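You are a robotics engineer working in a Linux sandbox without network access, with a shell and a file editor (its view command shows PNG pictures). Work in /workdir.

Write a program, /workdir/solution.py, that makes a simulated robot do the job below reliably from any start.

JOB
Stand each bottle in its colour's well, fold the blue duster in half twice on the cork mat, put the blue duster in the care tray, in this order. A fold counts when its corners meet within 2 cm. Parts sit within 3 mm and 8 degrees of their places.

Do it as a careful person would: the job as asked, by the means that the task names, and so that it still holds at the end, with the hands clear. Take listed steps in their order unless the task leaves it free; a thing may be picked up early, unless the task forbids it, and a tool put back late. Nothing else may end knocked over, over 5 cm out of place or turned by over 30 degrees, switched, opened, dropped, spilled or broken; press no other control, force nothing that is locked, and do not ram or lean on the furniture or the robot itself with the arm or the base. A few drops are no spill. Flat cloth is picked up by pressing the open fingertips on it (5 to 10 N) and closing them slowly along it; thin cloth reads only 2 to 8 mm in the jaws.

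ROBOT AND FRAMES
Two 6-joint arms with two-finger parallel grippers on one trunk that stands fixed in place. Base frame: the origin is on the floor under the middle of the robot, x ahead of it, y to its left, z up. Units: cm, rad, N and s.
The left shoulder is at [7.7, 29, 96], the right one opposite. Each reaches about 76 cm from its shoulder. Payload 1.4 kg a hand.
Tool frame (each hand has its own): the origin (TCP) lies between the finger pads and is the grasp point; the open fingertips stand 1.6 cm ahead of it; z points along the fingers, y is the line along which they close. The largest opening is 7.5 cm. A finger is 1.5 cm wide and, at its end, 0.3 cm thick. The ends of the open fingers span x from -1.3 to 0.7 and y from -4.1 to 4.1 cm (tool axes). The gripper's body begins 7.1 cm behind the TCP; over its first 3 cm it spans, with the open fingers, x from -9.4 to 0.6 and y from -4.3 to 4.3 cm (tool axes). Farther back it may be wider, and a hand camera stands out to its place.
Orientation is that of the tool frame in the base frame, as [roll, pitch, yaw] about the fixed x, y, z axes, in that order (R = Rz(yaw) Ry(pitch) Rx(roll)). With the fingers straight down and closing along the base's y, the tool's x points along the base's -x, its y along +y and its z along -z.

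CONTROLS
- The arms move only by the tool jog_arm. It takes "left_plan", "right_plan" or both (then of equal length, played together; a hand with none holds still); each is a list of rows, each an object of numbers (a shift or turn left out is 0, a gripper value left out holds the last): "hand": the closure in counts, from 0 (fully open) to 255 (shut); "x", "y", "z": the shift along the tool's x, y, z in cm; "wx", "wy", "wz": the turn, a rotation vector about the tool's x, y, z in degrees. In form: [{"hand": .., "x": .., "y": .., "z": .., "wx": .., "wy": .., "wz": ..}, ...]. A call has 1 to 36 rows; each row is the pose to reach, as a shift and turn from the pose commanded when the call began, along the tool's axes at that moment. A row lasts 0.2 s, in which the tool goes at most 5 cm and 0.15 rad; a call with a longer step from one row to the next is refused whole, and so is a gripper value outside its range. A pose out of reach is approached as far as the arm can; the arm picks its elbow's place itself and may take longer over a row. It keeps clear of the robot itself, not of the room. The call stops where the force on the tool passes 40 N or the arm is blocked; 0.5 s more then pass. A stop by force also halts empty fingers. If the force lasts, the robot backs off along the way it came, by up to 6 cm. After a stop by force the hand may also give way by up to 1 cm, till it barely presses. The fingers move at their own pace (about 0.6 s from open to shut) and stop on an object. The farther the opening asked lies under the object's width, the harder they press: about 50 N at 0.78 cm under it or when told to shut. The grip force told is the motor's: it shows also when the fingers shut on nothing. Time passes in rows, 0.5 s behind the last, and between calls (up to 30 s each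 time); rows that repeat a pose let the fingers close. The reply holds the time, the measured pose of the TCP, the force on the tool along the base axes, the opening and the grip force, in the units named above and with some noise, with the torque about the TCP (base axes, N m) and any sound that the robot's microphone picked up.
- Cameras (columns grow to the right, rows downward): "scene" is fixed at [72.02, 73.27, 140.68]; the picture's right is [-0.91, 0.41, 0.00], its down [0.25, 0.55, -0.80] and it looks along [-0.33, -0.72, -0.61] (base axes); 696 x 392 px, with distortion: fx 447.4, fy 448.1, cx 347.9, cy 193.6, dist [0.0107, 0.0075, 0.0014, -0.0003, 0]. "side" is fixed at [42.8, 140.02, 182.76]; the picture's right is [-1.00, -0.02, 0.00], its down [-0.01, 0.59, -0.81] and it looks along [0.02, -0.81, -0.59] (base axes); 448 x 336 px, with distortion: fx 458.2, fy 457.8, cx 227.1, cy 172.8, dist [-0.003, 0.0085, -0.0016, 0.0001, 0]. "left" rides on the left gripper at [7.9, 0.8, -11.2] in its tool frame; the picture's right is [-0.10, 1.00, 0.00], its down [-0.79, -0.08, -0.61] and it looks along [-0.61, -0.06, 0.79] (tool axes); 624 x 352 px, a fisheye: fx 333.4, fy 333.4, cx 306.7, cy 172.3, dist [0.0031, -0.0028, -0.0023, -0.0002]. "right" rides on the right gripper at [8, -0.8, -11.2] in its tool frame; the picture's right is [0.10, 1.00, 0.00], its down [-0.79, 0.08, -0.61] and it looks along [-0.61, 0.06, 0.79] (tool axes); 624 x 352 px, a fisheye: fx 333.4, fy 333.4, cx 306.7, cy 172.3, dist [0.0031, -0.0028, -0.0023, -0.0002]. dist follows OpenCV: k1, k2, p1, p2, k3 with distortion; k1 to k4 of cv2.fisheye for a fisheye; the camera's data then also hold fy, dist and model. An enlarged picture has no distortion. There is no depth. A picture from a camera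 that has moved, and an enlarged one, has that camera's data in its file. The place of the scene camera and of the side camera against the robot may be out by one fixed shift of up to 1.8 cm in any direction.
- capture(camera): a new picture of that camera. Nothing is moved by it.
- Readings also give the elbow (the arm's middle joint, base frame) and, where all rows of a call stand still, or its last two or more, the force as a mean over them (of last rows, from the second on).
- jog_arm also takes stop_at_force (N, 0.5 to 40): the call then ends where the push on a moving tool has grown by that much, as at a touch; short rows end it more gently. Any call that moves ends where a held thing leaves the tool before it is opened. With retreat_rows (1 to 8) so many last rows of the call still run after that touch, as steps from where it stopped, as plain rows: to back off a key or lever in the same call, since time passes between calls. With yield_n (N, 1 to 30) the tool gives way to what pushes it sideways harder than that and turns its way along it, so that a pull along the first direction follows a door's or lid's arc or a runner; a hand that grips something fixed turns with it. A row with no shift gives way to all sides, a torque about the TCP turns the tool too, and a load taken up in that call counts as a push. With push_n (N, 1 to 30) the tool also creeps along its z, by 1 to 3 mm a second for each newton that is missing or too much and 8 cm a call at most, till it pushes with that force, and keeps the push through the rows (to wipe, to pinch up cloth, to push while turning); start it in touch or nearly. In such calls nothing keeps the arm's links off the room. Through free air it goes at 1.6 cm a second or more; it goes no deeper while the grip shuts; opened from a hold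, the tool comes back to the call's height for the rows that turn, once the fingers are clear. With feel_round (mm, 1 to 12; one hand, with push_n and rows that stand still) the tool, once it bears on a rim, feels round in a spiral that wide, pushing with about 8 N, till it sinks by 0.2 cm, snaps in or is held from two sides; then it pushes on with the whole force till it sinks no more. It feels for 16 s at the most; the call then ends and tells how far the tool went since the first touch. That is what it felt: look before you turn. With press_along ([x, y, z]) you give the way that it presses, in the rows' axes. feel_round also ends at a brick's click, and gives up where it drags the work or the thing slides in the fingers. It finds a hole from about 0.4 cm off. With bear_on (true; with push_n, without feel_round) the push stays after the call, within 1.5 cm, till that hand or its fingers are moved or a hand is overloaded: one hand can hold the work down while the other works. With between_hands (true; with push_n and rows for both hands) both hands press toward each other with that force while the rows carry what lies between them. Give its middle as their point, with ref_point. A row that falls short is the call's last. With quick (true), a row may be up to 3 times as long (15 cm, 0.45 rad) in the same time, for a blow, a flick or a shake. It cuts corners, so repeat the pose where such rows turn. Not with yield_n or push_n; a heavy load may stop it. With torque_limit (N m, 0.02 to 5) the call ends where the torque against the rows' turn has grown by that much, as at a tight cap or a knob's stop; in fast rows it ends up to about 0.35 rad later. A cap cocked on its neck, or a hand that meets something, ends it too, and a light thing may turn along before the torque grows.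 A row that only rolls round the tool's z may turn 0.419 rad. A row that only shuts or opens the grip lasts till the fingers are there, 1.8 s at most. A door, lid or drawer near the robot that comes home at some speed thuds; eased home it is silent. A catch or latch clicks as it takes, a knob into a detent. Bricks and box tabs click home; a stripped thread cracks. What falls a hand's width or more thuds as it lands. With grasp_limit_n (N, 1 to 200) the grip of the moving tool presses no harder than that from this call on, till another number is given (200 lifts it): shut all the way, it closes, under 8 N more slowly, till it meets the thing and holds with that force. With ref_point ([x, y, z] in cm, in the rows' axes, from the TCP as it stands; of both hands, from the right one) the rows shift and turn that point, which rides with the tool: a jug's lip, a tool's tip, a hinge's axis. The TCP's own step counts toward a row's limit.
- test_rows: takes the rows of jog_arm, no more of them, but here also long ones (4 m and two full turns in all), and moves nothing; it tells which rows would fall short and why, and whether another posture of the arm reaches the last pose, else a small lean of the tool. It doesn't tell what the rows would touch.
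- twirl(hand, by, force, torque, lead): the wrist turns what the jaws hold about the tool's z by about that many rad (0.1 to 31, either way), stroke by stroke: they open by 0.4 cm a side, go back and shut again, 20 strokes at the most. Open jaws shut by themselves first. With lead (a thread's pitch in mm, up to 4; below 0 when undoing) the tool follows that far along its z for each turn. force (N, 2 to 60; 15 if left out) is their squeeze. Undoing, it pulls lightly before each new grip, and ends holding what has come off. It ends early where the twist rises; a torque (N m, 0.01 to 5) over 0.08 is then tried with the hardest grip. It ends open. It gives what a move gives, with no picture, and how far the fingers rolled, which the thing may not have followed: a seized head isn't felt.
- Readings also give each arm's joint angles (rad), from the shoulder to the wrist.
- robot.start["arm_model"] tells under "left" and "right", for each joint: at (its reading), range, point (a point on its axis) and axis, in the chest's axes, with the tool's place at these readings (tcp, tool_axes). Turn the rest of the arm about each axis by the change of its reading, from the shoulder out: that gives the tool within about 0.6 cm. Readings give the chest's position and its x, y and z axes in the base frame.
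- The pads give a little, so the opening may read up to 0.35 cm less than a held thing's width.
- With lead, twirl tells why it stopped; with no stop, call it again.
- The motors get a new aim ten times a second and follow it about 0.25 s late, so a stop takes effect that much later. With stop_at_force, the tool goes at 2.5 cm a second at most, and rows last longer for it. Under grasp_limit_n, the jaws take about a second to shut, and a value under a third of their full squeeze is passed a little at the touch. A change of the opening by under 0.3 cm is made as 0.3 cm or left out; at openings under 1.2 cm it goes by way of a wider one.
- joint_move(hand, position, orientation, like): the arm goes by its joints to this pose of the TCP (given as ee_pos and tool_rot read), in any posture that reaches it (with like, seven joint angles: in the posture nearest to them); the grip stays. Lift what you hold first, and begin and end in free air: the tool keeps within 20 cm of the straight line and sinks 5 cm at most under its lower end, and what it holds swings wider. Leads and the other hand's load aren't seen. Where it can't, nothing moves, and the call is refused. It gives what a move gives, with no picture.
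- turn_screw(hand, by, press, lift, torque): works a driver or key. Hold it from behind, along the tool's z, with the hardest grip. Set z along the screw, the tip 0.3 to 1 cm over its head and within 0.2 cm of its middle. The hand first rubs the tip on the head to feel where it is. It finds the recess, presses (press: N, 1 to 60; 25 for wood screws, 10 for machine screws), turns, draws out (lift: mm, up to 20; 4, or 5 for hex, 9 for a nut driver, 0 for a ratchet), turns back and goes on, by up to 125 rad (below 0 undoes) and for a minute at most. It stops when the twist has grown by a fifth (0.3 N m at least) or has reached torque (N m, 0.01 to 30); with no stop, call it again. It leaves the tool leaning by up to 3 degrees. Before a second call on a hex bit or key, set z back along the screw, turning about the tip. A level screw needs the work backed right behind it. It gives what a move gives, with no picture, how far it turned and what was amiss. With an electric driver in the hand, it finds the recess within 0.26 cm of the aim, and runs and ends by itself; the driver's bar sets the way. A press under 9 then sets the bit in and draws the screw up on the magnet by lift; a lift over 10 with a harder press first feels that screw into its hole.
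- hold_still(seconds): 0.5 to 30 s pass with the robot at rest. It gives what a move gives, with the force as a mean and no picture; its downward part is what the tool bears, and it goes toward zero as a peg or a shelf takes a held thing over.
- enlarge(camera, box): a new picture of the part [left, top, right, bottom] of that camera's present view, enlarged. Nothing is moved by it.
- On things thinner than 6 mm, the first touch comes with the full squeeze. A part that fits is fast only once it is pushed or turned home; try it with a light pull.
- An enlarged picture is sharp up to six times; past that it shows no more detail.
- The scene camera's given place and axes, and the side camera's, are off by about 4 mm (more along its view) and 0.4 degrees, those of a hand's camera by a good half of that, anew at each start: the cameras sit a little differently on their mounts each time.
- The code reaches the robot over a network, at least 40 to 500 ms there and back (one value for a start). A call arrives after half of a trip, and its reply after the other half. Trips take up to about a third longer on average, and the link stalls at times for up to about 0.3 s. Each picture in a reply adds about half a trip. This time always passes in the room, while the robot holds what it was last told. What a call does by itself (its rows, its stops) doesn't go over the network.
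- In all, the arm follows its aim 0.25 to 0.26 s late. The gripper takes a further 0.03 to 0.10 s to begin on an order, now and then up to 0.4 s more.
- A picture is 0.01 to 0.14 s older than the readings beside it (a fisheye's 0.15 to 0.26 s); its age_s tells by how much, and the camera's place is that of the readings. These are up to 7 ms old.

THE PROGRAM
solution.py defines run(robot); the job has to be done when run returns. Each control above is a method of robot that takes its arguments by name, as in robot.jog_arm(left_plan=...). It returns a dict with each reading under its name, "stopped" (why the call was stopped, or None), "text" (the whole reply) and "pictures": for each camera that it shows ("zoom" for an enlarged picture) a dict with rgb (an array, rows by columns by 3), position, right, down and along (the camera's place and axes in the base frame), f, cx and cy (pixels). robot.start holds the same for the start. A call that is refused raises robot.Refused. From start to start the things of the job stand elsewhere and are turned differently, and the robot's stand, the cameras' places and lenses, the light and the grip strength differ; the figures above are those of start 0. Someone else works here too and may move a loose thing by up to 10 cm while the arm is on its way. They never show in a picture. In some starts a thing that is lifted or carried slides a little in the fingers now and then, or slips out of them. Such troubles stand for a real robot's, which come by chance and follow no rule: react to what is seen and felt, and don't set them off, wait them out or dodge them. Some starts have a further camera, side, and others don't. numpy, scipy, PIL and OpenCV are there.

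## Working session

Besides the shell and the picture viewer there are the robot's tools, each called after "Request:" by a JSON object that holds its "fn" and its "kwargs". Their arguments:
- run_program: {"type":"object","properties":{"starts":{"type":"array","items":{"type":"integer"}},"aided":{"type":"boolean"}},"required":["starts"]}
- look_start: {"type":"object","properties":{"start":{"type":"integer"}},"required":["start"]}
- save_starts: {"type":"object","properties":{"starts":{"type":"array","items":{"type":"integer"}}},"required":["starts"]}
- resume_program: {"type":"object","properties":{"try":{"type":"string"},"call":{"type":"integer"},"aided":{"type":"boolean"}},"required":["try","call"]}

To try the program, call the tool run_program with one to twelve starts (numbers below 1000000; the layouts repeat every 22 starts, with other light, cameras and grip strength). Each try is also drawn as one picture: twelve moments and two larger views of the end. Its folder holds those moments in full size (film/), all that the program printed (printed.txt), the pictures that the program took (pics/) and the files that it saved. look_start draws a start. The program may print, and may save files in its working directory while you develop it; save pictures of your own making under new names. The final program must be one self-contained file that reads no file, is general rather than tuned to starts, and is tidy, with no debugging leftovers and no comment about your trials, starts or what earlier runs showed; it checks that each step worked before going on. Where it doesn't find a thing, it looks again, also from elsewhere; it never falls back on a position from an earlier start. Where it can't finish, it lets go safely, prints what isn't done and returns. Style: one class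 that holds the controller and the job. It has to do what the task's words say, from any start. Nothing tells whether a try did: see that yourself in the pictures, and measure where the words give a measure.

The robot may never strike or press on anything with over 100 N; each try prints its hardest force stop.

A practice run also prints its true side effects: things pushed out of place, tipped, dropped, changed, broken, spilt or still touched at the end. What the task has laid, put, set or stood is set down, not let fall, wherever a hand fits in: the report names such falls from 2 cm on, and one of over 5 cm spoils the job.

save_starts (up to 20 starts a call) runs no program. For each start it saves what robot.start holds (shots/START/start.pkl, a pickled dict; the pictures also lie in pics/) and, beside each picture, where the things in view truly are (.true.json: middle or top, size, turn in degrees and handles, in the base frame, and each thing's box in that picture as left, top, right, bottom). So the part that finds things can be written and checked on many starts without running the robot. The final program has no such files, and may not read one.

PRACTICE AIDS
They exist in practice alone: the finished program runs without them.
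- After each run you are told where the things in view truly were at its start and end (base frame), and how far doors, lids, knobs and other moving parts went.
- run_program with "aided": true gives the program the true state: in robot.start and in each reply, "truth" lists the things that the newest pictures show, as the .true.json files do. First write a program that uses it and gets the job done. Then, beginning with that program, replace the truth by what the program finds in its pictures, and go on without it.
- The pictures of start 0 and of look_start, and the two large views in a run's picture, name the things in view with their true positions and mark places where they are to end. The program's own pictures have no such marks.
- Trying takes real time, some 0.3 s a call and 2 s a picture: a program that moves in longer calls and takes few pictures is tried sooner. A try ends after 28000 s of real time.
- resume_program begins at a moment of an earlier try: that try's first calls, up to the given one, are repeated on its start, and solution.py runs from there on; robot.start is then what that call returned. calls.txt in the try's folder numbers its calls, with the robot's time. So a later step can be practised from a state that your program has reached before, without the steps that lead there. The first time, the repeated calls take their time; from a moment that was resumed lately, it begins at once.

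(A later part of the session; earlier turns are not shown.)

```bash
cd /workdir; cat src/00_head.py src/10_geom.py
```

```text
"""Stand three bottles in their wells, fold the duster twice on the cork mat, put it in the tray.

Lengths are in cm and angles in rad unless a name says otherwise. All places are in a world
frame that is tied to the cork mat: its edges locate the fixed cameras and calibrate both arms.
"""
import itertools
import time
from types import SimpleNamespace

import cv2
import numpy as np
from scipy import ndimage
from scipy.optimize import least_squares
from scipy.spatial.transform import Rotation

HANDS = ("left", "right")
UP = np.array([0.0, 0.0, 1.0])
AHEAD = np.array([1.0, 0.0])
DOWN = np.diag([-1.0, 1.0, -1.0])
SQUARE = np.array([[-0.5, -0.5], [0.5, -0.5], [0.5, 0.5], [-0.5, 0.5]])

# The gripper.
FULL_OPENING = 7.5
FINGERTIP = np.array([0.2, 0.0, 1.6])
STEADYING_TIME = 0.35  # s: a hand camera's picture is older than the readings
# Balls (x, y, z, radius in tool axes) that hold the hand behind its fingers, camera included.
HAND_BALLS = np.array([
    [-2, -2.2, -8.6, 2.7], [-2, 2.2, -8.6, 2.7], [-7, -2.2, -8.6, 2.7], [-7, 2.2, -8.6, 2.7],
    [-4.4, 0, -12.5, 3.8], [-4.4, 0, -17, 4.2], [-9, 0, -17, 3.8],
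    [1.5, 0, -12, 1.1], [3.5, 0, -12, 1.1], [5.5, 0, -12, 1.1], [8.2, 0, -11.7, 2.0]])
# The same for one finger, with y counted from its pad.
FINGER_BALLS = np.array([[0, 0.2, 0.9, 0.7], [-0.8, 0.4, -1, 1.1], [-1.8, 0.7, -3.2, 1.6],
                         [-2.5, 1.0, -5.6, 2.1], [-6, 1.0, -5.8, 2.0]])

# Balls at the corners by which the arms meet each other: in the axes of the tool, of the wrist's
# last and first link, and of the forearm.
TOOL_CORNERS = np.array([[-0.8, 3.6, 0.5, 0.5], [0, 5.3, -2.5, 0.5], [-1.4, 6.4, -8.8, 0.1],
                         [-5.1, 7.0, -6.2, 0.4], [-9.6, 5.8, -6.3, 0.5], [-9.2, 1.9, -9.9, 0.3],
                         [0, 1.4, -9.4, 0.4]])
ARM_CORNERS = (
    np.r_[TOOL_CORNERS, TOOL_CORNERS * [1, -1, 1, 1],
          [[-4.4, 0, -11.4, 1.7], [-4.7, 0, -15.9, 3], [1.4, 0, -12.3, 0.6], [5, 0, -12.8, 0.4],
           [9, 0, -12.2, 0.9]]],
    np.array([[-1.2, 0, -1.4, 2.9]]),
    np.array([[-7.1, 0, 0.5, 3.1], [-6.8, 0, -2.3, 3], [1.2, 0, -1.4, 2.5]]),
    np.array([[0.2, 0, 0.6, 4.8], [-0.4, 0, -3.5, 3.8], [-0.4, 0, -8.7, 2.5], [-0.9, 0, -13.8, 2.7],
              [0, 0, -19.7, 4]]))

# How far out from a shoulder and how far up a hand camera meets the shelf and the arm's column.
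SHELF_CORNER, COLUMN_CORNER = (12.0, -7.0), (8.0, 9.0)

HANDS_APART = 2.5
SPARE_MARGINS = np.array([0.1] * 6 + [0.15, 0.2, 0.2])
WRIST_GIVE = 0.001  # rad for each N cm on the wrist's pitch joint

# Sizes of the things of the job.
MAT_SIDE, MAT_THICKNESS = 42.0, 0.3
COLOURS = ("red", "yellow", "green")
BOTTLE_RADIUS, BOTTLE_HEIGHT, LABEL_SPAN = 1.78, 10.8, (2.5, 7.5)
CAP_RADIUS, CAP_SPAN, CAP_MIDDLE = 1.04, (8.95, 10.75), 9.85
RING_RADII = 2.07, 2.8
TRAY_SIZE, TRAY_HEIGHT, TRAY_FLOOR = np.array([29.6, 23.6]), 3.0, 0.6
WELLS_FROM_TRAY_MIDDLE, WELLS_FROM_TRAY_BED = 11.6, 14.6

# How a bottle is handled: height of the grip on it, opening of the fingers, their force in N,
# the hand's distance for a last look, and the lift that clears the tray's rim.
BOTTLE_GRASP_HEIGHT, BOTTLE_OPENING, BOTTLE_GRIP, STAND_OFF, CARRY_HEIGHT = 5.8, 6.0, 40, 8.5, 4.3
FLATTEST_HOLD, CAP_OPENING, PIVOT_GRIP = 0.8, 3.2, 5

# The duster's side, the cells of its map, and the push in N for a pinch.
DUSTER_SIDE, HALF_SIDE, MAP_STEP = 29.7, 14.4, 0.2
DRAWN_OUT, CORNERS_APART, PINCH_FORCE = 26.2, 26.0, 7

# Spread of an arm's errors: joint offsets, sag of three joints, base shift, base turn,
# shift and turn of the hand camera on its mount.
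ARM_SPREAD = np.r_[[0.035] * 6, [0.01] * 3, [2.0] * 3, [0.015] * 3, [0.2] * 3, [0.005] * 3]
CAMERA_SPREAD = np.r_[[1.0] * 3, [0.007] * 3]


class Unfinished(Exception):
    """A step of the job could not be done."""


# ---------------------------------------------------------------- geometry

def norm(v):
    return np.linalg.norm(v, axis=-1)


def unit(v):
    v = np.asarray(v, float)
    return v / (norm(v)[..., None] + 1e-12)


def turn(vector):
    """Rotation matrix of a rotation vector."""
    return cv2.Rodrigues(np.asarray(vector, float))[0]


def turn_vector(matrix):
    return Rotation.from_matrix(matrix).as_rotvec()


def wrap(angle, period=2 * np.pi):
    return (angle + period / 2) % period - period / 2


def bearing(v):
    return np.arctan2(v[1], v[0])


def direction(angle):
    return np.array([np.cos(angle), np.sin(angle)])


def across(v):
    """A plane vector turned a quarter to the left."""
    return np.stack([-v[..., 1], v[..., 0]], -1)


def at_height(xy, z):
    xy = np.asarray(xy, float)[..., :2]
    return np.concatenate([xy, np.broadcast_to(z, xy.shape[:-1])[..., None]], -1)


def rectangle(centre, yaw, size):
    """Corners of a rectangle in the plane, counter-clockwise."""
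    return centre[:2] + (SQUARE * size) @ turn(UP * yaw)[:2, :2].T


def tool_axes(heading, tilt, roll=0.0):
    """Fingers leaning by `tilt` from straight down toward `heading`, rolled about themselves."""
    return turn(UP * heading) @ turn([0, -tilt, 0]) @ DOWN @ turn(UP * roll)


def stance_axes(stance):
    """Tool axes of a stance: the lean of the fingers along x and y, and the way the hand faces."""
    return turn([stance[1], -stance[0], 0]) @ turn(UP * stance[2]) @ DOWN


def stance_of(axes):
    lean = unit(axes[:2, 2]) * np.arccos(np.clip(-axes[2, 2], -1, 1))
    return np.r_[lean, bearing(turn([-lean[1], lean[0], 0]) @ -axes[:, 0])]


def upright(facing, lean=0.0):
    """The stance with both fingertips level that faces this way and leans that way too."""
    return np.r_[lean * direction(facing), facing]


def gaps_between(first, second):
    """For each ball of one body, its least gap to the balls of another."""
    return (norm(first[0][:, None] - second[0]) - second[1]).min(1) - first[1]


def make_row(shift=(0, 0, 0), spin=(0, 0, 0), opening=None):
    row = dict(zip(("x", "y", "z", "wx", "wy", "wz"), np.r_[shift, np.degrees(spin)].tolist()))
    if opening is not None:
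        row["hand"] = int(round(255 * (1 - opening / FULL_OPENING)))
    return row


# ---------------------------------------------------------------- kinematics

def arm_geometry(model, chest):
    """Link lengths and joint conventions of an arm, from the robot's own model."""
    used = [0, 1, 3, 4, 5, 6]
    point, axis = np.array(model["point"])[used] + chest, unit(np.array(model["axis"])[used])
    tcp, axes = np.array(model["tcp"]) + chest, np.array(model["tool_axes"]).T
    wrist = point[4] + axis[4] * ((point[5] - point[4]) @ axis[4])
    arm = SimpleNamespace(
        point=point, axis=axis, tcp=tcp, axes=Rotation.from_matrix(axes).as_matrix(),
        at=np.array(model["at"])[used], range=np.array(model["range"])[used],
        base=at_height(point[0], point[1, 2]), shoulder=norm(point[1, :2] - point[0, :2]),
        links=norm(np.diff([*point[1:4], wrist], axis=0)), hand=axes.T @ (tcp - wrist))
    arm.sign = np.sign([axis[0, 2], 1, 1, 1, axis[4] @ np.cross(axes[:, 2], axis[1]),
                        axis[5] @ axes[:, 2]])
    arm.zero = arm.at - arm.sign * link_angles(arm, tcp, axes)[0]
    return arm


def link_angles(arm, position, axes):
    """Closed-form angles of the six links for a tool pose, and the reach that is left."""
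    upper, fore, last = arm.links
    wrist = position - axes @ arm.hand - arm.base
    heading = bearing(wrist)
    cos, sin = np.cos(heading), np.sin(heading)
    x, z = (np.array([[cos, sin, 0], [-sin, cos, 0], [0, 0, 1]]) @ axes).T[::2]
    pitch = np.arctan2(z[0], z[2]) % (2 * np.pi)
    out = np.hypot(*wrist[:2]) - arm.shoulder - last * np.sin(pitch)
    rise = wrist[2] - last * np.cos(pitch)
    span = np.hypot(out, rise)
    elbow = np.arccos(np.clip((span ** 2 - upper ** 2 - fore ** 2) / (2 * upper * fore), -1, 1))
    shoulder = np.arctan2(out, rise) - np.arctan2(fore * np.sin(elbow),
                                                  upper + fore * np.cos(elbow))
    roll = np.arctan2(-x[1], (x[0] * z[2] - x[2] * z[0]))
    angles = [heading, shoulder, elbow, pitch - shoulder - elbow,
              np.arcsin(np.clip(z[1], -1, 1)), -roll]
    return np.array(angles), upper + fore - span


def inverse(arm, position, axes):
    """Joint readings for a tool pose, and how far they stay from each limit (below 0: beyond)."""
    angles, reach = link_angles(arm, position, axes)
    joints = arm.zero + arm.sign * angles
    return joints, np.append(np.minimum(joints - arm.range[:, 0], arm.range[:, 1] - joints), reach / 8)


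def forward(arm, joints):
    """Tool position and axes for joint readings, and a point on each joint's axis."""
    axes, shift, points = np.eye(3), np.zeros(3), []
    for point, axis, angle in zip(arm.point, arm.axis, joints - arm.at):
        points.append(axes @ point + shift)
        axes = axes @ turn(axis * angle)
        shift = points[-1] - axes @ point
    return axes @ arm.tcp + shift, axes @ arm.axes, np.array(points)


def arm_corners(arm, position, axes):
    """Centres and radii of the balls by which an arm meets the other one."""
    angles, wrist = link_angles(arm, position, axes)[0], position - axes @ arm.hand
    forearm = turn(UP * angles[0]) @ turn([0, angles[1] + angles[2], 0])
    pitched = forearm @ turn([0, angles[3], 0])
    frames = ((position, axes), (wrist, pitched @ turn([-angles[4], 0, 0])), (wrist, pitched),
              (wrist - arm.links[2] * pitched[:, 2], forearm))
    return (np.concatenate([origin + balls[:, :3] @ turned.T
                            for (origin, turned), balls in zip(frames, ARM_CORNERS)]),
            np.concatenate(ARM_CORNERS)[:, 3])


def true_pose(arm, error, position, axes):
    """Where the tool really is when it reads this pose."""
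    joints = inverse(arm, position, axes)[0]
    read_position, read_axes, points = forward(arm, joints)
    lever = (points[4, :2] - points[1:4, :2]) @ unit(points[4, :2] - arm.base[:2])
    sag = np.r_[0, error[6:9] * lever / [40, 25, 7], 0, 0]
    bent_position, bent_axes, _ = forward(arm, joints + error[:6] + sag)
    lean = turn(error[12:15])
    position = bent_position + position - read_position
    return (arm.base + error[9:12] + lean @ (position - arm.base),
            lean @ bent_axes @ read_axes.T @ axes)


def read_pose(arm, error, position, axes):
    """The pose that the tool reads when it really is at this one."""
    guess = position, axes
    for _ in range(3):
        real = true_pose(arm, error, *guess)
        guess = guess[0] + position - real[0], axes @ real[1].T @ guess[1]
    return guess


# ---------------------------------------------------------------- pictures

def project(view, points):
    """Pixels of world points; those behind the camera come out far off the picture."""
    local = (np.asarray(points, float) - view.position) @ view.axes
    k = view.dist
    if view.fisheye:
        radius = norm(local[..., :2]) + 1e-9
        angle = np.arctan2(radius, local[..., 2])
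        flat = local[..., :2] * (angle * np.polyval([*k[3::-1], 1], angle ** 2) / radius)[..., None]
    else:
        x, y = np.moveaxis(local[..., :2] / np.maximum(local[..., 2:], 1e-3), -1, 0).clip(-3, 3)
        square = x * x + y * y
        gain = np.polyval([k[4], k[1], k[0], 1], square)
        flat = np.stack([x * gain + 2 * k[2] * x * y + k[3] * (square + 2 * x * x),
                         y * gain + 2 * k[3] * x * y + k[2] * (square + 2 * y * y)], -1)
    return np.where(local[..., 2:] > 0.1, flat * view.focal + view.centre, -1e4)


def sight_lines(view, pixels):
    """Unit rays through pixels, in the camera's own axes."""
    flat = ((np.asarray(pixels, float) - view.centre) / view.focal).reshape(-1, 1, 2)
    undistort = cv2.fisheye.undistortPoints if view.fisheye else cv2.undistortPoints
    return unit(at_height(undistort(flat, np.eye(3), view.dist)[:, 0], 1.0))


def back_project(view, pixels, z):
    """World points at height z that are seen at these pixels."""
    rays = sight_lines(view, pixels) @ view.axes.T
    return view.position + rays * ((z - view.position[2]) / rays[:, 2])[:, None]


def sample(image, pixels):
    """Values of a float picture at a grid of pixels; NaN outside it."""
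    return cv2.remap(image, pixels.astype(np.float32), None, cv2.INTER_LINEAR,
                     borderMode=cv2.BORDER_CONSTANT, borderValue=(np.nan,) * 3)


def plane_grid(centre, half, step):
    """World x, y of the cells of a square map; the column is x and the row is y."""
    ticks = np.arange(-half, half + step / 2, step)
    return np.stack(np.meshgrid(ticks, ticks), -1) + centre[:2]


def warmth(rgb):
    """High for cork, about zero for the bench, and well below zero for the duster."""
    return (rgb[..., 0] - rgb[..., 2]) / (rgb.sum(-1) + 12)


def shows_colour(rgb, colour):
    """Which values of a white-balanced picture have this colour."""
    rgb = np.nan_to_num(rgb)
    top = rgb.max(-1) + 4
    redder, greener = (rgb[..., 0] - rgb[..., 1]) / top, (rgb[..., 1] - rgb[..., 2]) / top
    if colour == "red":
        return (redder - greener > 0.33) & (top > 35)
    if colour == "yellow":
        return (greener > 0.35) & (redder > 0.05) & (redder < greener - 0.1) & (top > 60)
    return (redder < -0.15) & (greener > 0.15) & (top > 30)


def bottle_rim(view, foot, axis):
    """Points on the outline of a bottle's foot, label and cap in a picture, and points inside."""
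    offset = view.position - foot
    toward = unit(offset - axis * (offset @ axis))
    side = np.cross(axis, toward)
    rim, inside = [], []
    for radius, (low, high) in ((BOTTLE_RADIUS - 0.02, (0.1, LABEL_SPAN[0])),
                                (BOTTLE_RADIUS, LABEL_SPAN), (CAP_RADIUS, CAP_SPAN)):
        def surface(angle, z):
            return foot + z * axis + radius * (np.cos(angle) * toward + np.sin(angle) * side)

        top_shows = radius == CAP_RADIUS and offset @ axis > high
        for angle in np.linspace(-0.9, 0.9, 7):
            for point, inward in ((surface(angle, low), axis),
                                  (surface(angle + np.pi * top_shows, high), -axis)):
                rim.append(point)
                inside.append(point + 0.1 * inward)
        grazing = np.arccos(min(radius / (offset @ toward), 1))
        for sign, z in itertools.product((-1, 1), np.arange(low + 0.3, high, 0.4)):
            rim.append(surface(sign * grazing, z))
            inside.append(rim[-1] - 0.1 * sign * side)
    return np.array(rim), np.array(inside)


def match_bottle(colour, views, feet, axis):
    """Among a grid of feet, the one where a bottle with this axis matches the pictures best, and
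    its score in each of them (up to 1)."""
    scores = []
    for view in views:
        has, offset = shows_colour(view.rgb, colour).astype(np.float32), view.position - feet
        toward = unit(offset - (offset @ axis)[..., None] * axis) * BOTTLE_RADIUS
        side = np.cross(axis, toward)

        def share(*offsets):
            return np.nan_to_num(np.mean([sample(has, project(view, feet + offset)) for offset in offsets], 0))

        label = share(*(0.75 * toward + 0.65 * k * side + z * axis for k in (-1, 1) for z in (3.0, 5.0, 6.9)))
        cap = share(*(0.35 * k * side + z * axis for k in (-1, 1) for z in (9.3, 10.6)))
        blank = share(toward + 1.5 * axis, toward + 8.0 * axis,
                      *(k * side + z * axis for k, z in ((1.4, 4), (-1.4, 4), (1, 10.5), (-1, 10.5))))
        scores.append(np.maximum(0.7 * label + 0.3 * cap - blank, 0))
    best = cv2.GaussianBlur(sum(scores), (0, 0), 1).argmax()
    return feet.reshape(-1, 3)[best], np.array([score.flat[best] for score in scores])


def ring_rim(view, centre, axis):
    """Points on both rims of a well's ring, and points inside its colour."""
    spokes = at_height(direction(np.arange(0, 2 * np.pi, 0.13)).T, 0)
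    inner, outer = RING_RADII
    return (centre + np.r_[inner * spokes, outer * spokes],
            centre + np.r_[(inner + 0.1) * spokes, (outer - 0.1) * spokes])


def blank_out(view, points):
    """Mark the part of a picture that lies between these points as unknown."""
    pixels = project(view, points.reshape(-1, 3))
    pixels = pixels[pixels[:, 0] > -1e3]
    if len(pixels) > 2:
        cv2.fillConvexPoly(view.rgb, cv2.convexHull(pixels.round().astype(np.int32)), (np.nan,) * 3)


def fit_rims(colour, views, rims, origin, axis, spread):
    """Fit a bottle or a ring to pictures; `spread` is the doubt in x, y, z and its lean.

    Returns its origin, its axis and the share of its rims that fits."""
    def placed(x):
        spin, pivot = turn(x[3:] * spread[3]), BOTTLE_GRASP_HEIGHT * axis
        return origin + x[:3] * spread[:3] + pivot - spin @ pivot, spin

    def misfit(x):
        base, spin = placed(x)
        return np.concatenate([x] + [
            np.arcsinh(((project(view, base + rim @ spin.T) - pixels) * inward).sum(1) / 0.7)
            for view, rim, pixels, inward in seen])

    x = np.zeros(6)
    for reach, sought in ((0.9, colour), (0.5, colour), (0.4, None), (0.25, None), (0.15, None)):
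        base, spin = placed(x)
        seen, count = [], 0
        for view in views:
            rim, inside = rims(view, base, spin @ axis)
            pixels_per_cm = view.focal[0] / norm(view.position - rim.mean(0))
            found, pixels, inward = rim_edges(view, sought, rim, inside,
                                              max(2.0, reach * pixels_per_cm))
            seen.append((view, (rim[found] - base) @ spin, pixels[found], inward[found]))
            count += len(rim)
        fit = least_squares(misfit, x, max_nfev=15)
        x = fit.x
    base, spin = placed(x)
    return base, spin @ axis, (abs(fit.fun[6:]) < 1.5).sum() / count


def rim_edges(view, colour, rim, inside, reach):
    """Edges near rim points, of a colour or else of any kind: which were found, the pixels and
    the ways along which they were sought."""
    pixels = project(view, rim)
    inward = unit(project(view, inside) - pixels)
    steps = np.arange(-reach - 2, reach + 2.1, 0.5)
    strips = sum(sample(view.rgb, (pixels + k * across(inward))[:, None]
                        + steps[:, None] * inward[:, None]) for k in (-1, 0, 1)) / 3
    contrast = np.nan_to_num(norm(strips[:, 6:-2] ** 0.5 - strips[:, 2:-6] ** 0.5))
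    if colour:
        has = shows_colour(strips, colour)
        contrast *= has[:, 8:] & ~has[:, :-8]
    best = (contrast * np.exp(-(steps[4:-4] / reach) ** 2 / 2)).argmax(1)
    peak = contrast[np.arange(len(rim)), best]
    weight = np.maximum(contrast - 0.7 * peak[:, None], 0)
    weight *= abs(steps[4:-4] - steps[4:-4][best, None]) < 2.1
    shift = weight @ steps[4:-4] / (weight.sum(1) + 1e-9)
    return peak > 1.0, pixels + shift[:, None] * inward, inward


def mat_edge_rays(view, corners, reach):
    """Rays to the mat's rim, sought within `reach` pixels of where it is expected.

    Returns the rays in the camera's axes and, for each, the two ends of its edge."""
    image = cv2.GaussianBlur(view.rgb, (0, 0), 0.8)
    steps = np.arange(-reach - 5, reach + 5.1, 0.5)
    found, ends = [], []
    for side in range(4):
        first, second = corners[side], corners[(side + 1) % 4]
        inward = at_height(across(unit(second - first)), 0)
        points = first + np.linspace(0.03, 0.97, 36)[:, None] * (second - first)
        pixels = project(view, points)
        normal = across(unit(project(view, points + 0.1 * unit(second - first)) - pixels))
        normal *= np.sign(((project(view, points + 0.1 * inward) - pixels) * normal).sum(1))[:, None]
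        strips = np.nan_to_num(sample(image, pixels[:, None] + steps[:, None] * normal[:, None]))
        warm, light = warmth(strips), strips.sum(-1)
        outer, inner = np.s_[:, :-14], np.s_[:, 14:]
        ratio = light[outer] / (light[inner] + 1)
        plausible = ((light[inner] > 100) & (ratio > 0.6) & (ratio < 1.7)
                     & (abs(warm[outer]) < 0.13) & (warm[inner] > 0.1) & (warm[inner] < 0.4))
        rise = (warm[inner] - warm[outer]) * plausible
        for row, best in enumerate(rise.argmax(1)):
            if rise[row, best] > 0.11 and 3 <= best < rise.shape[1] - 3:
                window = np.s_[best - 3:best + 18]
                slope = np.diff(warm[row, window])
                slope = np.maximum(slope - 0.2 * slope.max(), 0)
                shift = slope @ (steps[window][1:] - 0.25) / slope.sum()
                found.append(pixels[row] + shift * normal[row])
                flank_shows = (view.position - first) @ inward < 0
                ends.append(np.array([first, second]) - UP * MAT_THICKNESS * flank_shows / 2)
    if len(found) < 12:
        return None
    return sight_lines(view, found), np.array(ends)


def edge_misfit(position, axes, rays, ends):
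    """How far rays pass from their edges, in thousandths of a rad."""
    planes = unit(np.cross(ends[:, 0] - position, ends[:, 1] - position))
    return 1000 * ((rays @ axes.T) * planes).sum(1)
```

```bash
cd /workdir; cat src/20_outline.py src/30_ctl.py
```

```text
# ---------------------------------------------------------------- the duster's outline

def make_map(grid, mask, unseen, views):
    """The duster seen from above: its area, outline and the corners of that outline."""
    depth = MAP_STEP * ndimage.gaussian_filter(
        ndimage.distance_transform_edt(mask) - ndimage.distance_transform_edt(~mask), 1)

    def depth_at(points):
        cells = np.moveaxis((points - grid[0, 0])[..., ::-1] / MAP_STEP, -1, 0)
        return ndimage.map_coordinates(depth, cells.reshape(2, -1), order=1,
                                       mode="nearest").reshape(cells.shape[1:])

    contour = max(cv2.findContours(mask.astype(np.uint8), cv2.RETR_EXTERNAL,
                                   cv2.CHAIN_APPROX_NONE)[0], key=len)
    outline = grid[0, 0] + MAP_STEP * contour[::-1, 0]
    ahead, behind = (np.roll(outline, steps, 0) - outline for steps in (-11, 11))
    angles = np.arctan2((across(ahead) * behind).sum(1), (ahead * behind).sum(1)) % (2 * np.pi)
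    angles = ndimage.gaussian_filter1d(angles, 1.5, mode="wrap")
    sharpest = angles == ndimage.minimum_filter1d(angles, 21, mode="wrap")
    hidden = unseen & (abs(depth + 0.7) < 0.25)
    cut_off = ndimage.uniform_filter(1.0 * hidden, 15)[contour[::-1, 0, 1], contour[::-1, 0, 0]] > 0.06
    return SimpleNamespace(
        grid=grid, mask=mask, views=views, depth_at=depth_at, outline=outline, angles=angles,
        tips=np.flatnonzero(sharpest & (angles < 2.6) & ~cut_off), middle=grid[mask].mean(0),
        area=mask.sum() * MAP_STEP ** 2, hidden=hidden.sum() * MAP_STEP ** 2 / 0.5)


def scoop(rim, inward, bite=3.25, width=4.2, facing=None):
    """A pinch at the rim: one finger holds the cloth down, the other comes from the bare mat."""
    return SimpleNamespace(anchor=rim + bite * inward, inward=inward, width=width, facing=facing, slide=1.0)


def spot_at_tip(duster, tip):
    """A pinch along the middle of a tip of the outline."""
    point = duster.outline[tip]
    near = duster.grid[duster.mask & (norm(duster.grid - point) < 5)]
    return scoop(point, unit(near.mean(0) - point), 3.0)


def tips_by(duster, cost):
    """The tips of the outline, in the order of a cost of their places and of their bluntness."""
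    costs = cost(duster.outline[duster.tips]) + 4 * np.maximum(duster.angles[duster.tips] - 1.8, 0)
    return [tip for tip_cost, tip in sorted(zip(costs, duster.tips)) if tip_cost < costs.min() + 6]


def fit_corner(votes, grid, guess, inward, radius=4.5, reach=2.0):
    """Fit a square corner to a map of votes, near a guess of its place and its bisector.

    Returns its place, its bisector and the share of the cells round it that disagree."""
    cells = plane_grid(np.zeros(2), radius, MAP_STEP)
    disc = (norm(cells) <= radius).astype(np.float32)
    seen = cv2.filter2D(abs(votes), -1, disc, borderType=cv2.BORDER_CONSTANT)
    near = (norm(grid - guess) < reach) & (ndimage.uniform_filter(abs(votes), 13) > 0.8)
    best = SimpleNamespace(place=guess, inward=inward, wrong=1.0)
    for angle in bearing(inward) + np.radians(np.arange(-21, 22, 3)) if near.any() else ():
        depth = np.minimum(cells @ direction(angle + np.pi / 4), cells @ direction(angle - np.pi / 4))
        wedge = disc * np.clip(depth / 0.15, -1, 1).astype(np.float32)
        wrong = (1 - cv2.filter2D(votes, -1, wedge, borderType=cv2.BORDER_CONSTANT)[near] / seen[near]) / 2
        if wrong.min() < best.wrong:
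            best = SimpleNamespace(place=grid[near][wrong.argmin()], inward=direction(angle),
                                   wrong=wrong.min())
    return best


def corner_of(duster, guess, inward, radius=4.5):
    """The square corner of the duster's outline that is near a guess, as fit_corner gives it."""
    grid = plane_grid(guess, 7, MAP_STEP)
    return fit_corner(np.sign(duster.depth_at(grid)).astype(np.float32), grid, guess, inward, radius)


def clean_edge(duster):
    """The left and right corner of a whole, flat edge that faces the robot, or None."""
    corners = [corner_of(duster, duster.outline[tip], spot_at_tip(duster, tip).inward)
               for tip in duster.tips]
    for left, right in itertools.permutations(corners, 2):
        edge, wrong = left.place - right.place, max(left.wrong, right.wrong)
        ahead = -across(unit(edge))
        askew = max(abs(wrap(bearing(corner.inward) - bearing(ahead) + side * np.pi / 4))
                    for corner, side in ((left, 1), (right, -1)))
        if (ahead[0] > 0.7 and askew < 0.26 and wrong < 0.035
                and np.ptp(duster.outline @ ahead) > 0.65 * DUSTER_SIDE
                and DUSTER_SIDE - 3.4 + 60 * wrong < norm(edge) < DUSTER_SIDE + 1):
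            return {"left": left, "right": right}
    return None


def box_of(duster):
    """The rectangle round the duster: its near right corner, its sides' ways and their lengths."""
    angle = wrap(np.radians(cv2.minAreaRect(duster.outline.astype(np.float32))[2]), np.pi / 2)
    ways = np.array([direction(angle), across(direction(angle))])
    low, high = np.percentile(duster.outline @ ways.T, [8, 92], axis=0)
    return SimpleNamespace(corner=low @ ways, ahead=ways[0], left=ways[1], size=high - low,
                           filled=duster.area / np.prod(high - low))
class CareKitJob:
    """The controller of both arms and the job that they do."""

    def __init__(self, robot):
        self.robot = robot
        self.state = robot.start
        chest = np.array(self.state["chest position"])
        self.arms = {h: arm_geometry(self.state["arm_model"][h], chest) for h in HANDS}
        self.errors = {h: np.zeros(len(ARM_SPREAD)) for h in HANDS}
        self.edges_seen = {h: [] for h in HANDS}
        self.fixed = [name for name in robot.start["pictures"] if name not in HANDS]
        self.errors.update({name: np.zeros(6) for name in self.fixed})
        self.gains = {name: np.ones(3, np.float32) for name in self.errors}
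        self.views = {name: self.make_view(name, picture)
                      for name, picture in robot.start["pictures"].items()}
        self.mat = self.mat_yaw = self.bench = self.duster_place = None
        self.bottles, self.wells, self.seated, self.tray = {}, {}, set(), None
        self.dropped, self.lying = set(), {}

    # ------------------------------------------------------------ cameras and calibration

    def make_view(self, name, picture):
        axes = np.array([picture[key] for key in ("right", "down", "along")], float).T
        view = SimpleNamespace(
            name=name, rgb=picture["rgb"] * self.gains[name],
            given=(np.array(picture["position"], float), Rotation.from_matrix(axes).as_matrix()),
            focal=np.array([picture["f"], picture.get("fy", picture["f"])]),
            centre=np.array([picture["cx"], picture["cy"]]),
            dist=np.array(picture.get("dist", np.zeros(5)), float),
            fisheye=picture.get("model") == "fisheye",
            tool=self.reading(name) if name in HANDS else None)
        return self.locate(view)

    def camera_pose(self, view, error):
        position, axes = view.given
        if view.tool is None:
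            return position + error[:3], turn(error[3:]) @ axes
        real = true_pose(self.arms[view.name], error, *view.tool)
        mount = view.tool[1].T
        return (real[0] + real[1] @ (mount @ (position - view.tool[0]) + error[15:18]),
                real[1] @ turn(error[18:]) @ mount @ axes)

    def locate(self, view):
        view.position, view.axes = self.camera_pose(view, self.errors[view.name])
        return view

    def mat_corners(self):
        return at_height(rectangle(self.mat, self.mat_yaw, MAT_SIDE), self.mat[2])

    def find_mat(self):
        """Search the fixed cameras' pictures for a cork square, then fit it and them exactly."""
        step, chest = 0.6, np.array(self.state["chest position"])
        grid = plane_grid(chest + [50, 0, 0], 66, step)
        cells = plane_grid(np.zeros(2), 0.62 * MAT_SIDE, step)
        best = -np.inf
        for z in chest[2] - np.arange(10, 36, 1.5):
            warm = sum(np.nan_to_num(np.clip(sample(
                warmth(self.views[name].rgb), project(self.views[name], at_height(grid, z))),
                0.02, 0.2) - 0.11) for name in self.fixed).astype(np.float32)
            for yaw in np.radians(np.arange(-12, 13, 3)):
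                depth = MAT_SIDE / 2 - abs(cells @ turn(UP * yaw)[:2, :2]).max(-1)
                template = np.sign(depth) * (abs(depth) < 2.5)
                score = cv2.filter2D(warm, -1, template.astype(np.float32))
                if score.max() > best:
                    best = score.max()
                    self.mat = at_height(grid.reshape(-1, 2)[score.argmax()], z)
                    self.mat_yaw = yaw
        for reach in (14, 6, 3):
            self.fit_mat(reach)
        self.bench, self.duster_place = self.mat[2] - MAT_THICKNESS, self.mat[:2]

    def balance(self, view):
        """Set a camera's colour gains so that the bench round the mat comes out mid grey."""
        corners = rectangle(self.mat, self.mat_yaw, MAT_SIDE + 4)
        band = np.linspace(corners, np.roll(corners, 1, 0), 40)
        values = np.nan_to_num(sample(view.rgb, project(view, at_height(band, self.bench))))
        values = values[(abs(warmth(values)) < 0.13) & (values.sum(-1) > 150)]
        if len(values) > 10:
            gain = (125 / np.median(values, 0)).astype(np.float32)
            self.gains[view.name] *= gain
            view.rgb *= gain

    def look(self, name):
        """A new picture; one from a hand also refines that arm's calibration."""
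        if name in HANDS:
            time.sleep(STEADYING_TIME)
        view = self.make_view(name, self.robot.capture(camera=name)["pictures"][name])
        if name in HANDS:
            self.calibrate(view)
        self.views[name] = view
        return view

    def look_closer(self, name, points):
        """An enlarged picture that holds these points, as far as the camera sees them."""
        size = self.views[name].rgb.shape[1::-1]
        pixels = project(self.views[name], points).reshape(-1, 2)
        low, high = np.clip([pixels.min(0), pixels.max(0)], 0, size)
        if (high - low).min() < 12:
            return self.look(name)
        reply = self.robot.enlarge(camera=name, box=[int(edge) for edge in (*low, *high)])
        return self.make_view(name, reply["pictures"]["zoom"])

    def fit_mat(self, reach):
        middle, yaw = self.mat, self.mat_yaw
        seen = {name: mat_edge_rays(self.views[name], self.mat_corners(), reach)
                for name in self.fixed}
        seen = {name: edges for name, edges in seen.items() if edges}
        if not seen:
            raise Unfinished("the cork mat was not found")

        def misfit(x):
            parts = [x[4:] / np.tile(CAMERA_SPREAD, len(seen))]
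            for error, (name, (rays, ends)) in zip(x[4:].reshape(-1, 6), seen.items()):
                moved = (ends - middle) @ turn(UP * x[3]).T + middle + x[:3]
                miss = edge_misfit(*self.camera_pose(self.views[name], error), rays, moved)
                parts.append(np.arcsinh(miss / 0.5))
            return np.concatenate(parts)

        start = np.concatenate([np.zeros(4)] + [self.errors[name] for name in seen])
        x = least_squares(misfit, start, x_scale="jac").x
        self.mat, self.mat_yaw = middle + x[:3], yaw + x[3]
        for error, name in zip(x[4:].reshape(-1, 6), seen):
            self.errors[name] = error
            self.locate(self.views[name])

    def calibrate(self, view):
        """Refine an arm's errors by the mat's edges in one more picture of its camera."""
        hand, seen = view.name, self.edges_seen[view.name]

        def misfit(x, pictures):
            error = x * ARM_SPREAD
            return np.concatenate([x] + [
                np.arcsinh(edge_misfit(*self.camera_pose(v, error), *edges)) * 3 / len(edges[0]) ** 0.5
                for v, edges in pictures])

        seen[:] = seen[:4] + seen[4:][-6:]
        for reach in (36, 12, 4) if not seen else (16, 5) if len(seen) < 4 else (6,):
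            edges = mat_edge_rays(view, self.mat_corners(), reach)
            if edges is None:
                return
            fit = least_squares(misfit, self.errors[hand] / ARM_SPREAD,
                                args=(seen + [(view, edges)],), max_nfev=12)
            self.errors[hand] = fit.x * ARM_SPREAD
            self.locate(view)
        seen.append((view, edges))

    # ------------------------------------------------------------ moving

    def reading(self, hand):
        return (np.array(self.state[hand + "_ee_pos"], float),
                Rotation.from_euler("xyz", self.state[hand + "_tool_rot"]).as_matrix())

    def pose(self, hand):
        return true_pose(self.arms[hand], self.errors[hand], *self.reading(hand))

    def opening(self, hand):
        return self.state[hand + "_gripper_width"]

    def jog(self, plans, **options):
        self.state = self.robot.jog_arm(**{h + "_plan": rows for h, rows in plans.items()}, **options)
        return self.state["stopped"] or ("out of reach" if "out of reach" in self.state["text"] else None)

    def move(self, paths, speed=4.0, opening=None, **options):
        """Lead hands in step along straight lines through world poses, `speed` cm a row.

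        Returns why the robot stopped early, or None."""
        begin = {hand: self.reading(hand) for hand in paths}
        track = {hand: [begin[hand]] for hand in paths}
        for goals in zip(*paths.values()):
            legs = {}
            for hand, goal in zip(paths, goals):
                position, axes = read_pose(self.arms[hand], self.errors[hand], *goal)
                start = track[hand][-1]
                legs[hand] = start, position - start[0], turn_vector(start[1].T @ axes)
            count = int(max(max(norm(shift) / speed, norm(spin) / 0.14)
                            for _, shift, spin in legs.values())) + 1
            for hand, (start, shift, spin) in legs.items():
                track[hand] += [(start[0] + shift * part, start[1] @ turn(spin * part))
                                for part in np.arange(1, count + 1) / count]
        for first in range(0, len(track[hand]) - 1, 36):
            plans = {}
            for hand, poses in track.items():
                origin, axes = poses[first]
                plans[hand] = [make_row(axes.T @ (p - origin), turn_vector(axes.T @ r), opening)
                               for p, r in poses[first + 1:first + 37]]
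            if stopped := self.jog(plans, **options):
                return stopped
        return None

    def shift(self, hand, by, **options):
        position, axes = self.pose(hand)
        return self.move({hand: [(position + by, axes)]}, **options)

    def settle(self, goals, within=0.12):
        """Work off what the soft joints leave of the way to these poses."""
        for _ in range(4):
            off = {hand: [goal] for hand, goal in goals.items()
                   if norm(self.pose(hand)[0] - goal[0]) > within}
            if not off or self.move(off):
                return

    def set_fingers(self, hands, opening, **options):
        return self.jog({hand: [make_row(opening=opening)] for hand in hands}, **options)

    def margins(self, hand, pose):
        """How far a world pose stays from the arm's limits and its camera from the robot's body."""
        arm, error = self.arms[hand], self.errors[hand]
        real = true_pose(arm, error, *pose)
        position, axes = 2 * pose[0] - real[0], pose[1] @ real[1].T @ pose[1]
        camera = position + axes @ HAND_BALLS[-1, :3] - arm.base
        shelf = max(camera[0] - SHELF_CORNER[0], camera[2] - SHELF_CORNER[1])
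        column = max(norm(camera[:2]) - COLUMN_CORNER[0], camera[2] - COLUMN_CORNER[1])
        return np.append(inverse(arm, position, axes)[1], [shelf / 8, column / 8])

    def margin(self, hand, pose):
        return self.margins(hand, pose).min()

    def outward(self, hand, point):
        return bearing(point[:2] - self.arms[hand].base[:2])

    def reachable(self, hand, position, tilt=0.3, roll=0.0, heading=None):
        """The pose at this place whose lean is nearest to `tilt` and well within reach."""
        heading = self.outward(hand, position) if heading is None else heading
        poses = [(np.asarray(position, float), tool_axes(heading, lean, roll))
                 for lean in sorted(np.arange(0, 1.7, 0.06), key=lambda lean: abs(lean - tilt))]
        return max(poses, key=lambda pose: min(self.margin(hand, pose), 0.14))

    def body(self, hand, pose, opening):
        """Centres and radii of balls that hold the fingers, the hand and the forearm."""
        finger = FINGER_BALLS + [0, opening / 2, 0, 0]
        balls = np.r_[finger, finger * [1, -1, 1, 1], HAND_BALLS]
        arm = self.arms[hand]
        points = forward(arm, inverse(arm, *pose)[0])[2]
        return (np.r_[pose[0] + balls[:, :3] @ pose[1].T, np.linspace(points[3], points[2], 5)],
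                np.r_[balls[:, 3], [4.5] * 5])

    def ground(self, place):
        """The point under a place on the tray's floor, the mat or the bench."""
        if abs((place[:2] - self.mat[:2]) @ turn(UP * self.mat_yaw)[:2, :2]).max() < MAT_SIDE / 2:
            return at_height(place, self.mat[2])
        local = abs((place[:2] - self.tray.middle) @ turn(UP * self.tray.yaw)[:2, :2])
        return at_height(place, self.bench + TRAY_FLOOR * (local < TRAY_SIZE / 2).all())

    def clearance(self, centres, radii, ignore=None):
        """Least gap between balls and the bench, the tray and the bottles."""
        gaps = [centres[:, 2] - self.bench]
        if self.tray is not None:
            local = abs((centres[:, :2] - self.tray.middle) @ turn(UP * self.tray.yaw)[:2, :2])
            gaps.append(norm(np.maximum(np.c_[local - TRAY_SIZE / 2, gaps[0] - TRAY_HEIGHT], 0)))
        for colour, foot in self.bottles.items():
            if colour != ignore:
                aside, above = norm(centres[:, :2] - foot[:2]), centres[:, 2] - foot[2]
                for radius, top in ((BOTTLE_RADIUS, CAP_SPAN[0]), (CAP_RADIUS, CAP_SPAN[1])):
                    gaps.append(norm(np.maximum(np.c_[aside - radius, above - top], 0)))
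        return (np.min(gaps, 0) - radii).min()

    def gaps(self, poses):
        """Gaps between the arms at these poses; a hand without one stays where it is."""
        return gaps_between(*(arm_corners(self.arms[hand], *(poses.get(hand) or self.pose(hand)))
                              for hand in HANDS))

    def stances_for(self, places, wishes, start=None, level=()):
        """Stances near to those wished that put hands' fingertips at each of these sets of points,
        within reach and clear of each other and the room, and what they lack of that.

        A hand without a point stays where it is. A `level` one has both fingertips equally high."""
        hands = list(places[0])
        still = {hand: self.pose(hand) for hand in HANDS if hand not in hands}

        def misfit(x):
            stances, soft, hard = dict(zip(hands, x.reshape(-1, 3))), [], []
            for hand, stance in stances.items():
                soft += [*(stance - wishes[hand]) * [1, 1, 1 + (hand in level)],
                         20 * (hand in level) * stance_axes(stance)[2, 1]]
            for tips in places:
                poses = {hand: self.tip_pose(tips[hand], stances[hand]) for hand in hands}
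                for hand, (position, axes) in poses.items():
                    hard += [*(25 * (SPARE_MARGINS - self.margins(hand, (position, axes)))),
                             1.2 - self.clearance(position + HAND_BALLS[:, :3] @ axes.T, HAND_BALLS[:, 3])]
                hard += list(HANDS_APART - self.gaps(poses | still))
            return np.r_[soft, np.maximum(hard, 0)]

        guesses = [[start[hand]] if start else
                   [wishes[hand] + np.r_[lean * direction(self.outward(hand, tip)), 0] for lean in (0, 0.7)]
                   for hand, tip in places[0].items()]
        fit = min((least_squares(misfit, np.concatenate(guess), x_scale=0.3, ftol=1e-3, xtol=1e-3, max_nfev=30)
                   for guess in itertools.product(*guesses)), key=lambda fit: fit.cost)
        return dict(zip(hands, fit.x.reshape(-1, 3))), fit.fun[4 * len(hands):].max()

    @staticmethod
    def tip_pose(tip, stance):
        axes = stance_axes(stance)
        return tip - axes @ FINGERTIP, axes

    def tip(self, hand):
        position, axes = self.pose(hand)
        return position + axes @ FINGERTIP

    def stance(self, hand):
        position, axes = self.pose(hand)
        stance, outward = stance_of(axes), self.outward(hand, position)
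        return np.r_[stance[:2], outward + wrap(stance[2] - outward)]

    def lead(self, ways, wishes=None, speed=3.5, **options):
        """Lead fingertips in step along straight lines through points, while the hands turn
        evenly into the stances wished."""
        if not ways:
            return None
        first = {hand: self.stance(hand) for hand in ways}
        wishes = wishes or {hand: upright(stance[2]) for hand, stance in first.items()}
        points = np.array([[self.tip(hand), *way] for hand, way in ways.items()])
        turns = max(norm(wishes[hand] - first[hand]) for hand in ways)
        lengths = norm(np.diff(points, axis=1)).max(0) + 0.01
        counts = (lengths * max(1 / 7, turns / lengths.sum() / 0.5)).astype(int) + 1
        steps = np.concatenate([np.linspace(points[:, k], points[:, k + 1], count + 1)[1:]
                                for k, count in enumerate(counts)])
        stances, paths = first, {hand: [] for hand in ways}
        for k, step in enumerate(steps):
            left = 1 - (k + 1) / len(steps)
            tips = dict(zip(ways, step))
            stances = self.stances_for([tips], {h: wishes[h] + left * (first[h] - wishes[h]) for h in ways},
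                                       stances)[0]
            for hand in ways:
                paths[hand].append(self.tip_pose(tips[hand], stances[hand]))
        return self.move(paths, speed=speed, **options)

    def joint_path(self, hand, goal, pace):
        """Poses along a turn of all joints, arched upward as far as the way needs. With a `pace`
        under 1 the wrist rolls early, over 1 late."""
        def room(pose):
            return min(self.clearance(*self.body(hand, pose, 5)), 3 + 8 * self.margins(hand, pose)[-2:].min())

        arm, start = self.arms[hand], self.pose(hand)
        first, last = inverse(arm, *start)[0], inverse(arm, *goal)[0]
        parts = np.linspace(0, 1, 13)[1:-1]
        enough, paths = min(3.0, room(start), room(goal)) - 0.3, []
        for lift in (0, 0.12, 0.25, 0.4, 0.55):
            joints = first + parts[:, None] ** np.r_[[1] * 5, pace] * (last - first)
            joints[:, 1] -= lift * np.sin(np.pi * parts) ** 0.5
            path = [forward(arm, angles)[:2] for angles in joints]
            paths.append((min(map(room, path)), path))
            if paths[-1][0] > enough:
                break
        return max(paths, key=lambda option: option[0])[1] + [goal]

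    def travel(self, goals, opening=None):
        """Move hands through free air to these poses, past each other."""
        options = []
        for pace in (1, 0.3, 3):
            paths = {hand: self.joint_path(hand, goal, pace) for hand, goal in goals.items()}
            gaps = [self.gaps(dict(zip(paths, poses))).min() for poses in zip(*paths.values())]
            options.append((min(gaps), pace, paths))
            if min(gaps) > min(HANDS_APART, gaps[0], gaps[-1]) - 0.3:
                break
        _, pace, paths = max(options, key=lambda option: option[0])
        length = max(norm(self.pose(h)[0] - goal[0]) + 30 * norm(turn_vector(self.pose(h)[1].T @ goal[1]))
                     for h, goal in goals.items())
        every = 2 if length > 60 or pace != 1 else 3 if length > 20 else 6
        return self.move({hand: path[every - 1::every] for hand, path in paths.items()},
                         speed=4.8, opening=opening)

    def lookout(self, hand, heading, out=22.0, height=23.0):
        """A pose near the shoulder from which the hand's camera overlooks the bench."""
        place = self.arms[hand].base[:2] + out * direction(heading)
        return self.reachable(hand, at_height(place, self.bench + height), 0.0)

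    def get_bearings(self):
        """Find the mat and calibrate the cameras and the arms by it."""
        self.find_mat()
        for hand in HANDS:
            self.calibrate(self.views[hand])
        for view in self.views.values():
            self.balance(view)
        toward = {hand: self.outward(hand, self.mat) for hand in HANDS}
        for left, right in (((toward["left"] - 0.2, 33, 17), (toward["right"] - 0.25, 36, 21)),
                            ((toward["left"] + 0.3, 22, 23), (toward["right"] - 0.5, 22, 23))):
            self.travel({"left": self.lookout("left", *left), "right": self.lookout("right", *right)})
            for hand in HANDS:
                self.look(hand)

    def note(self, *values):
        pass
```

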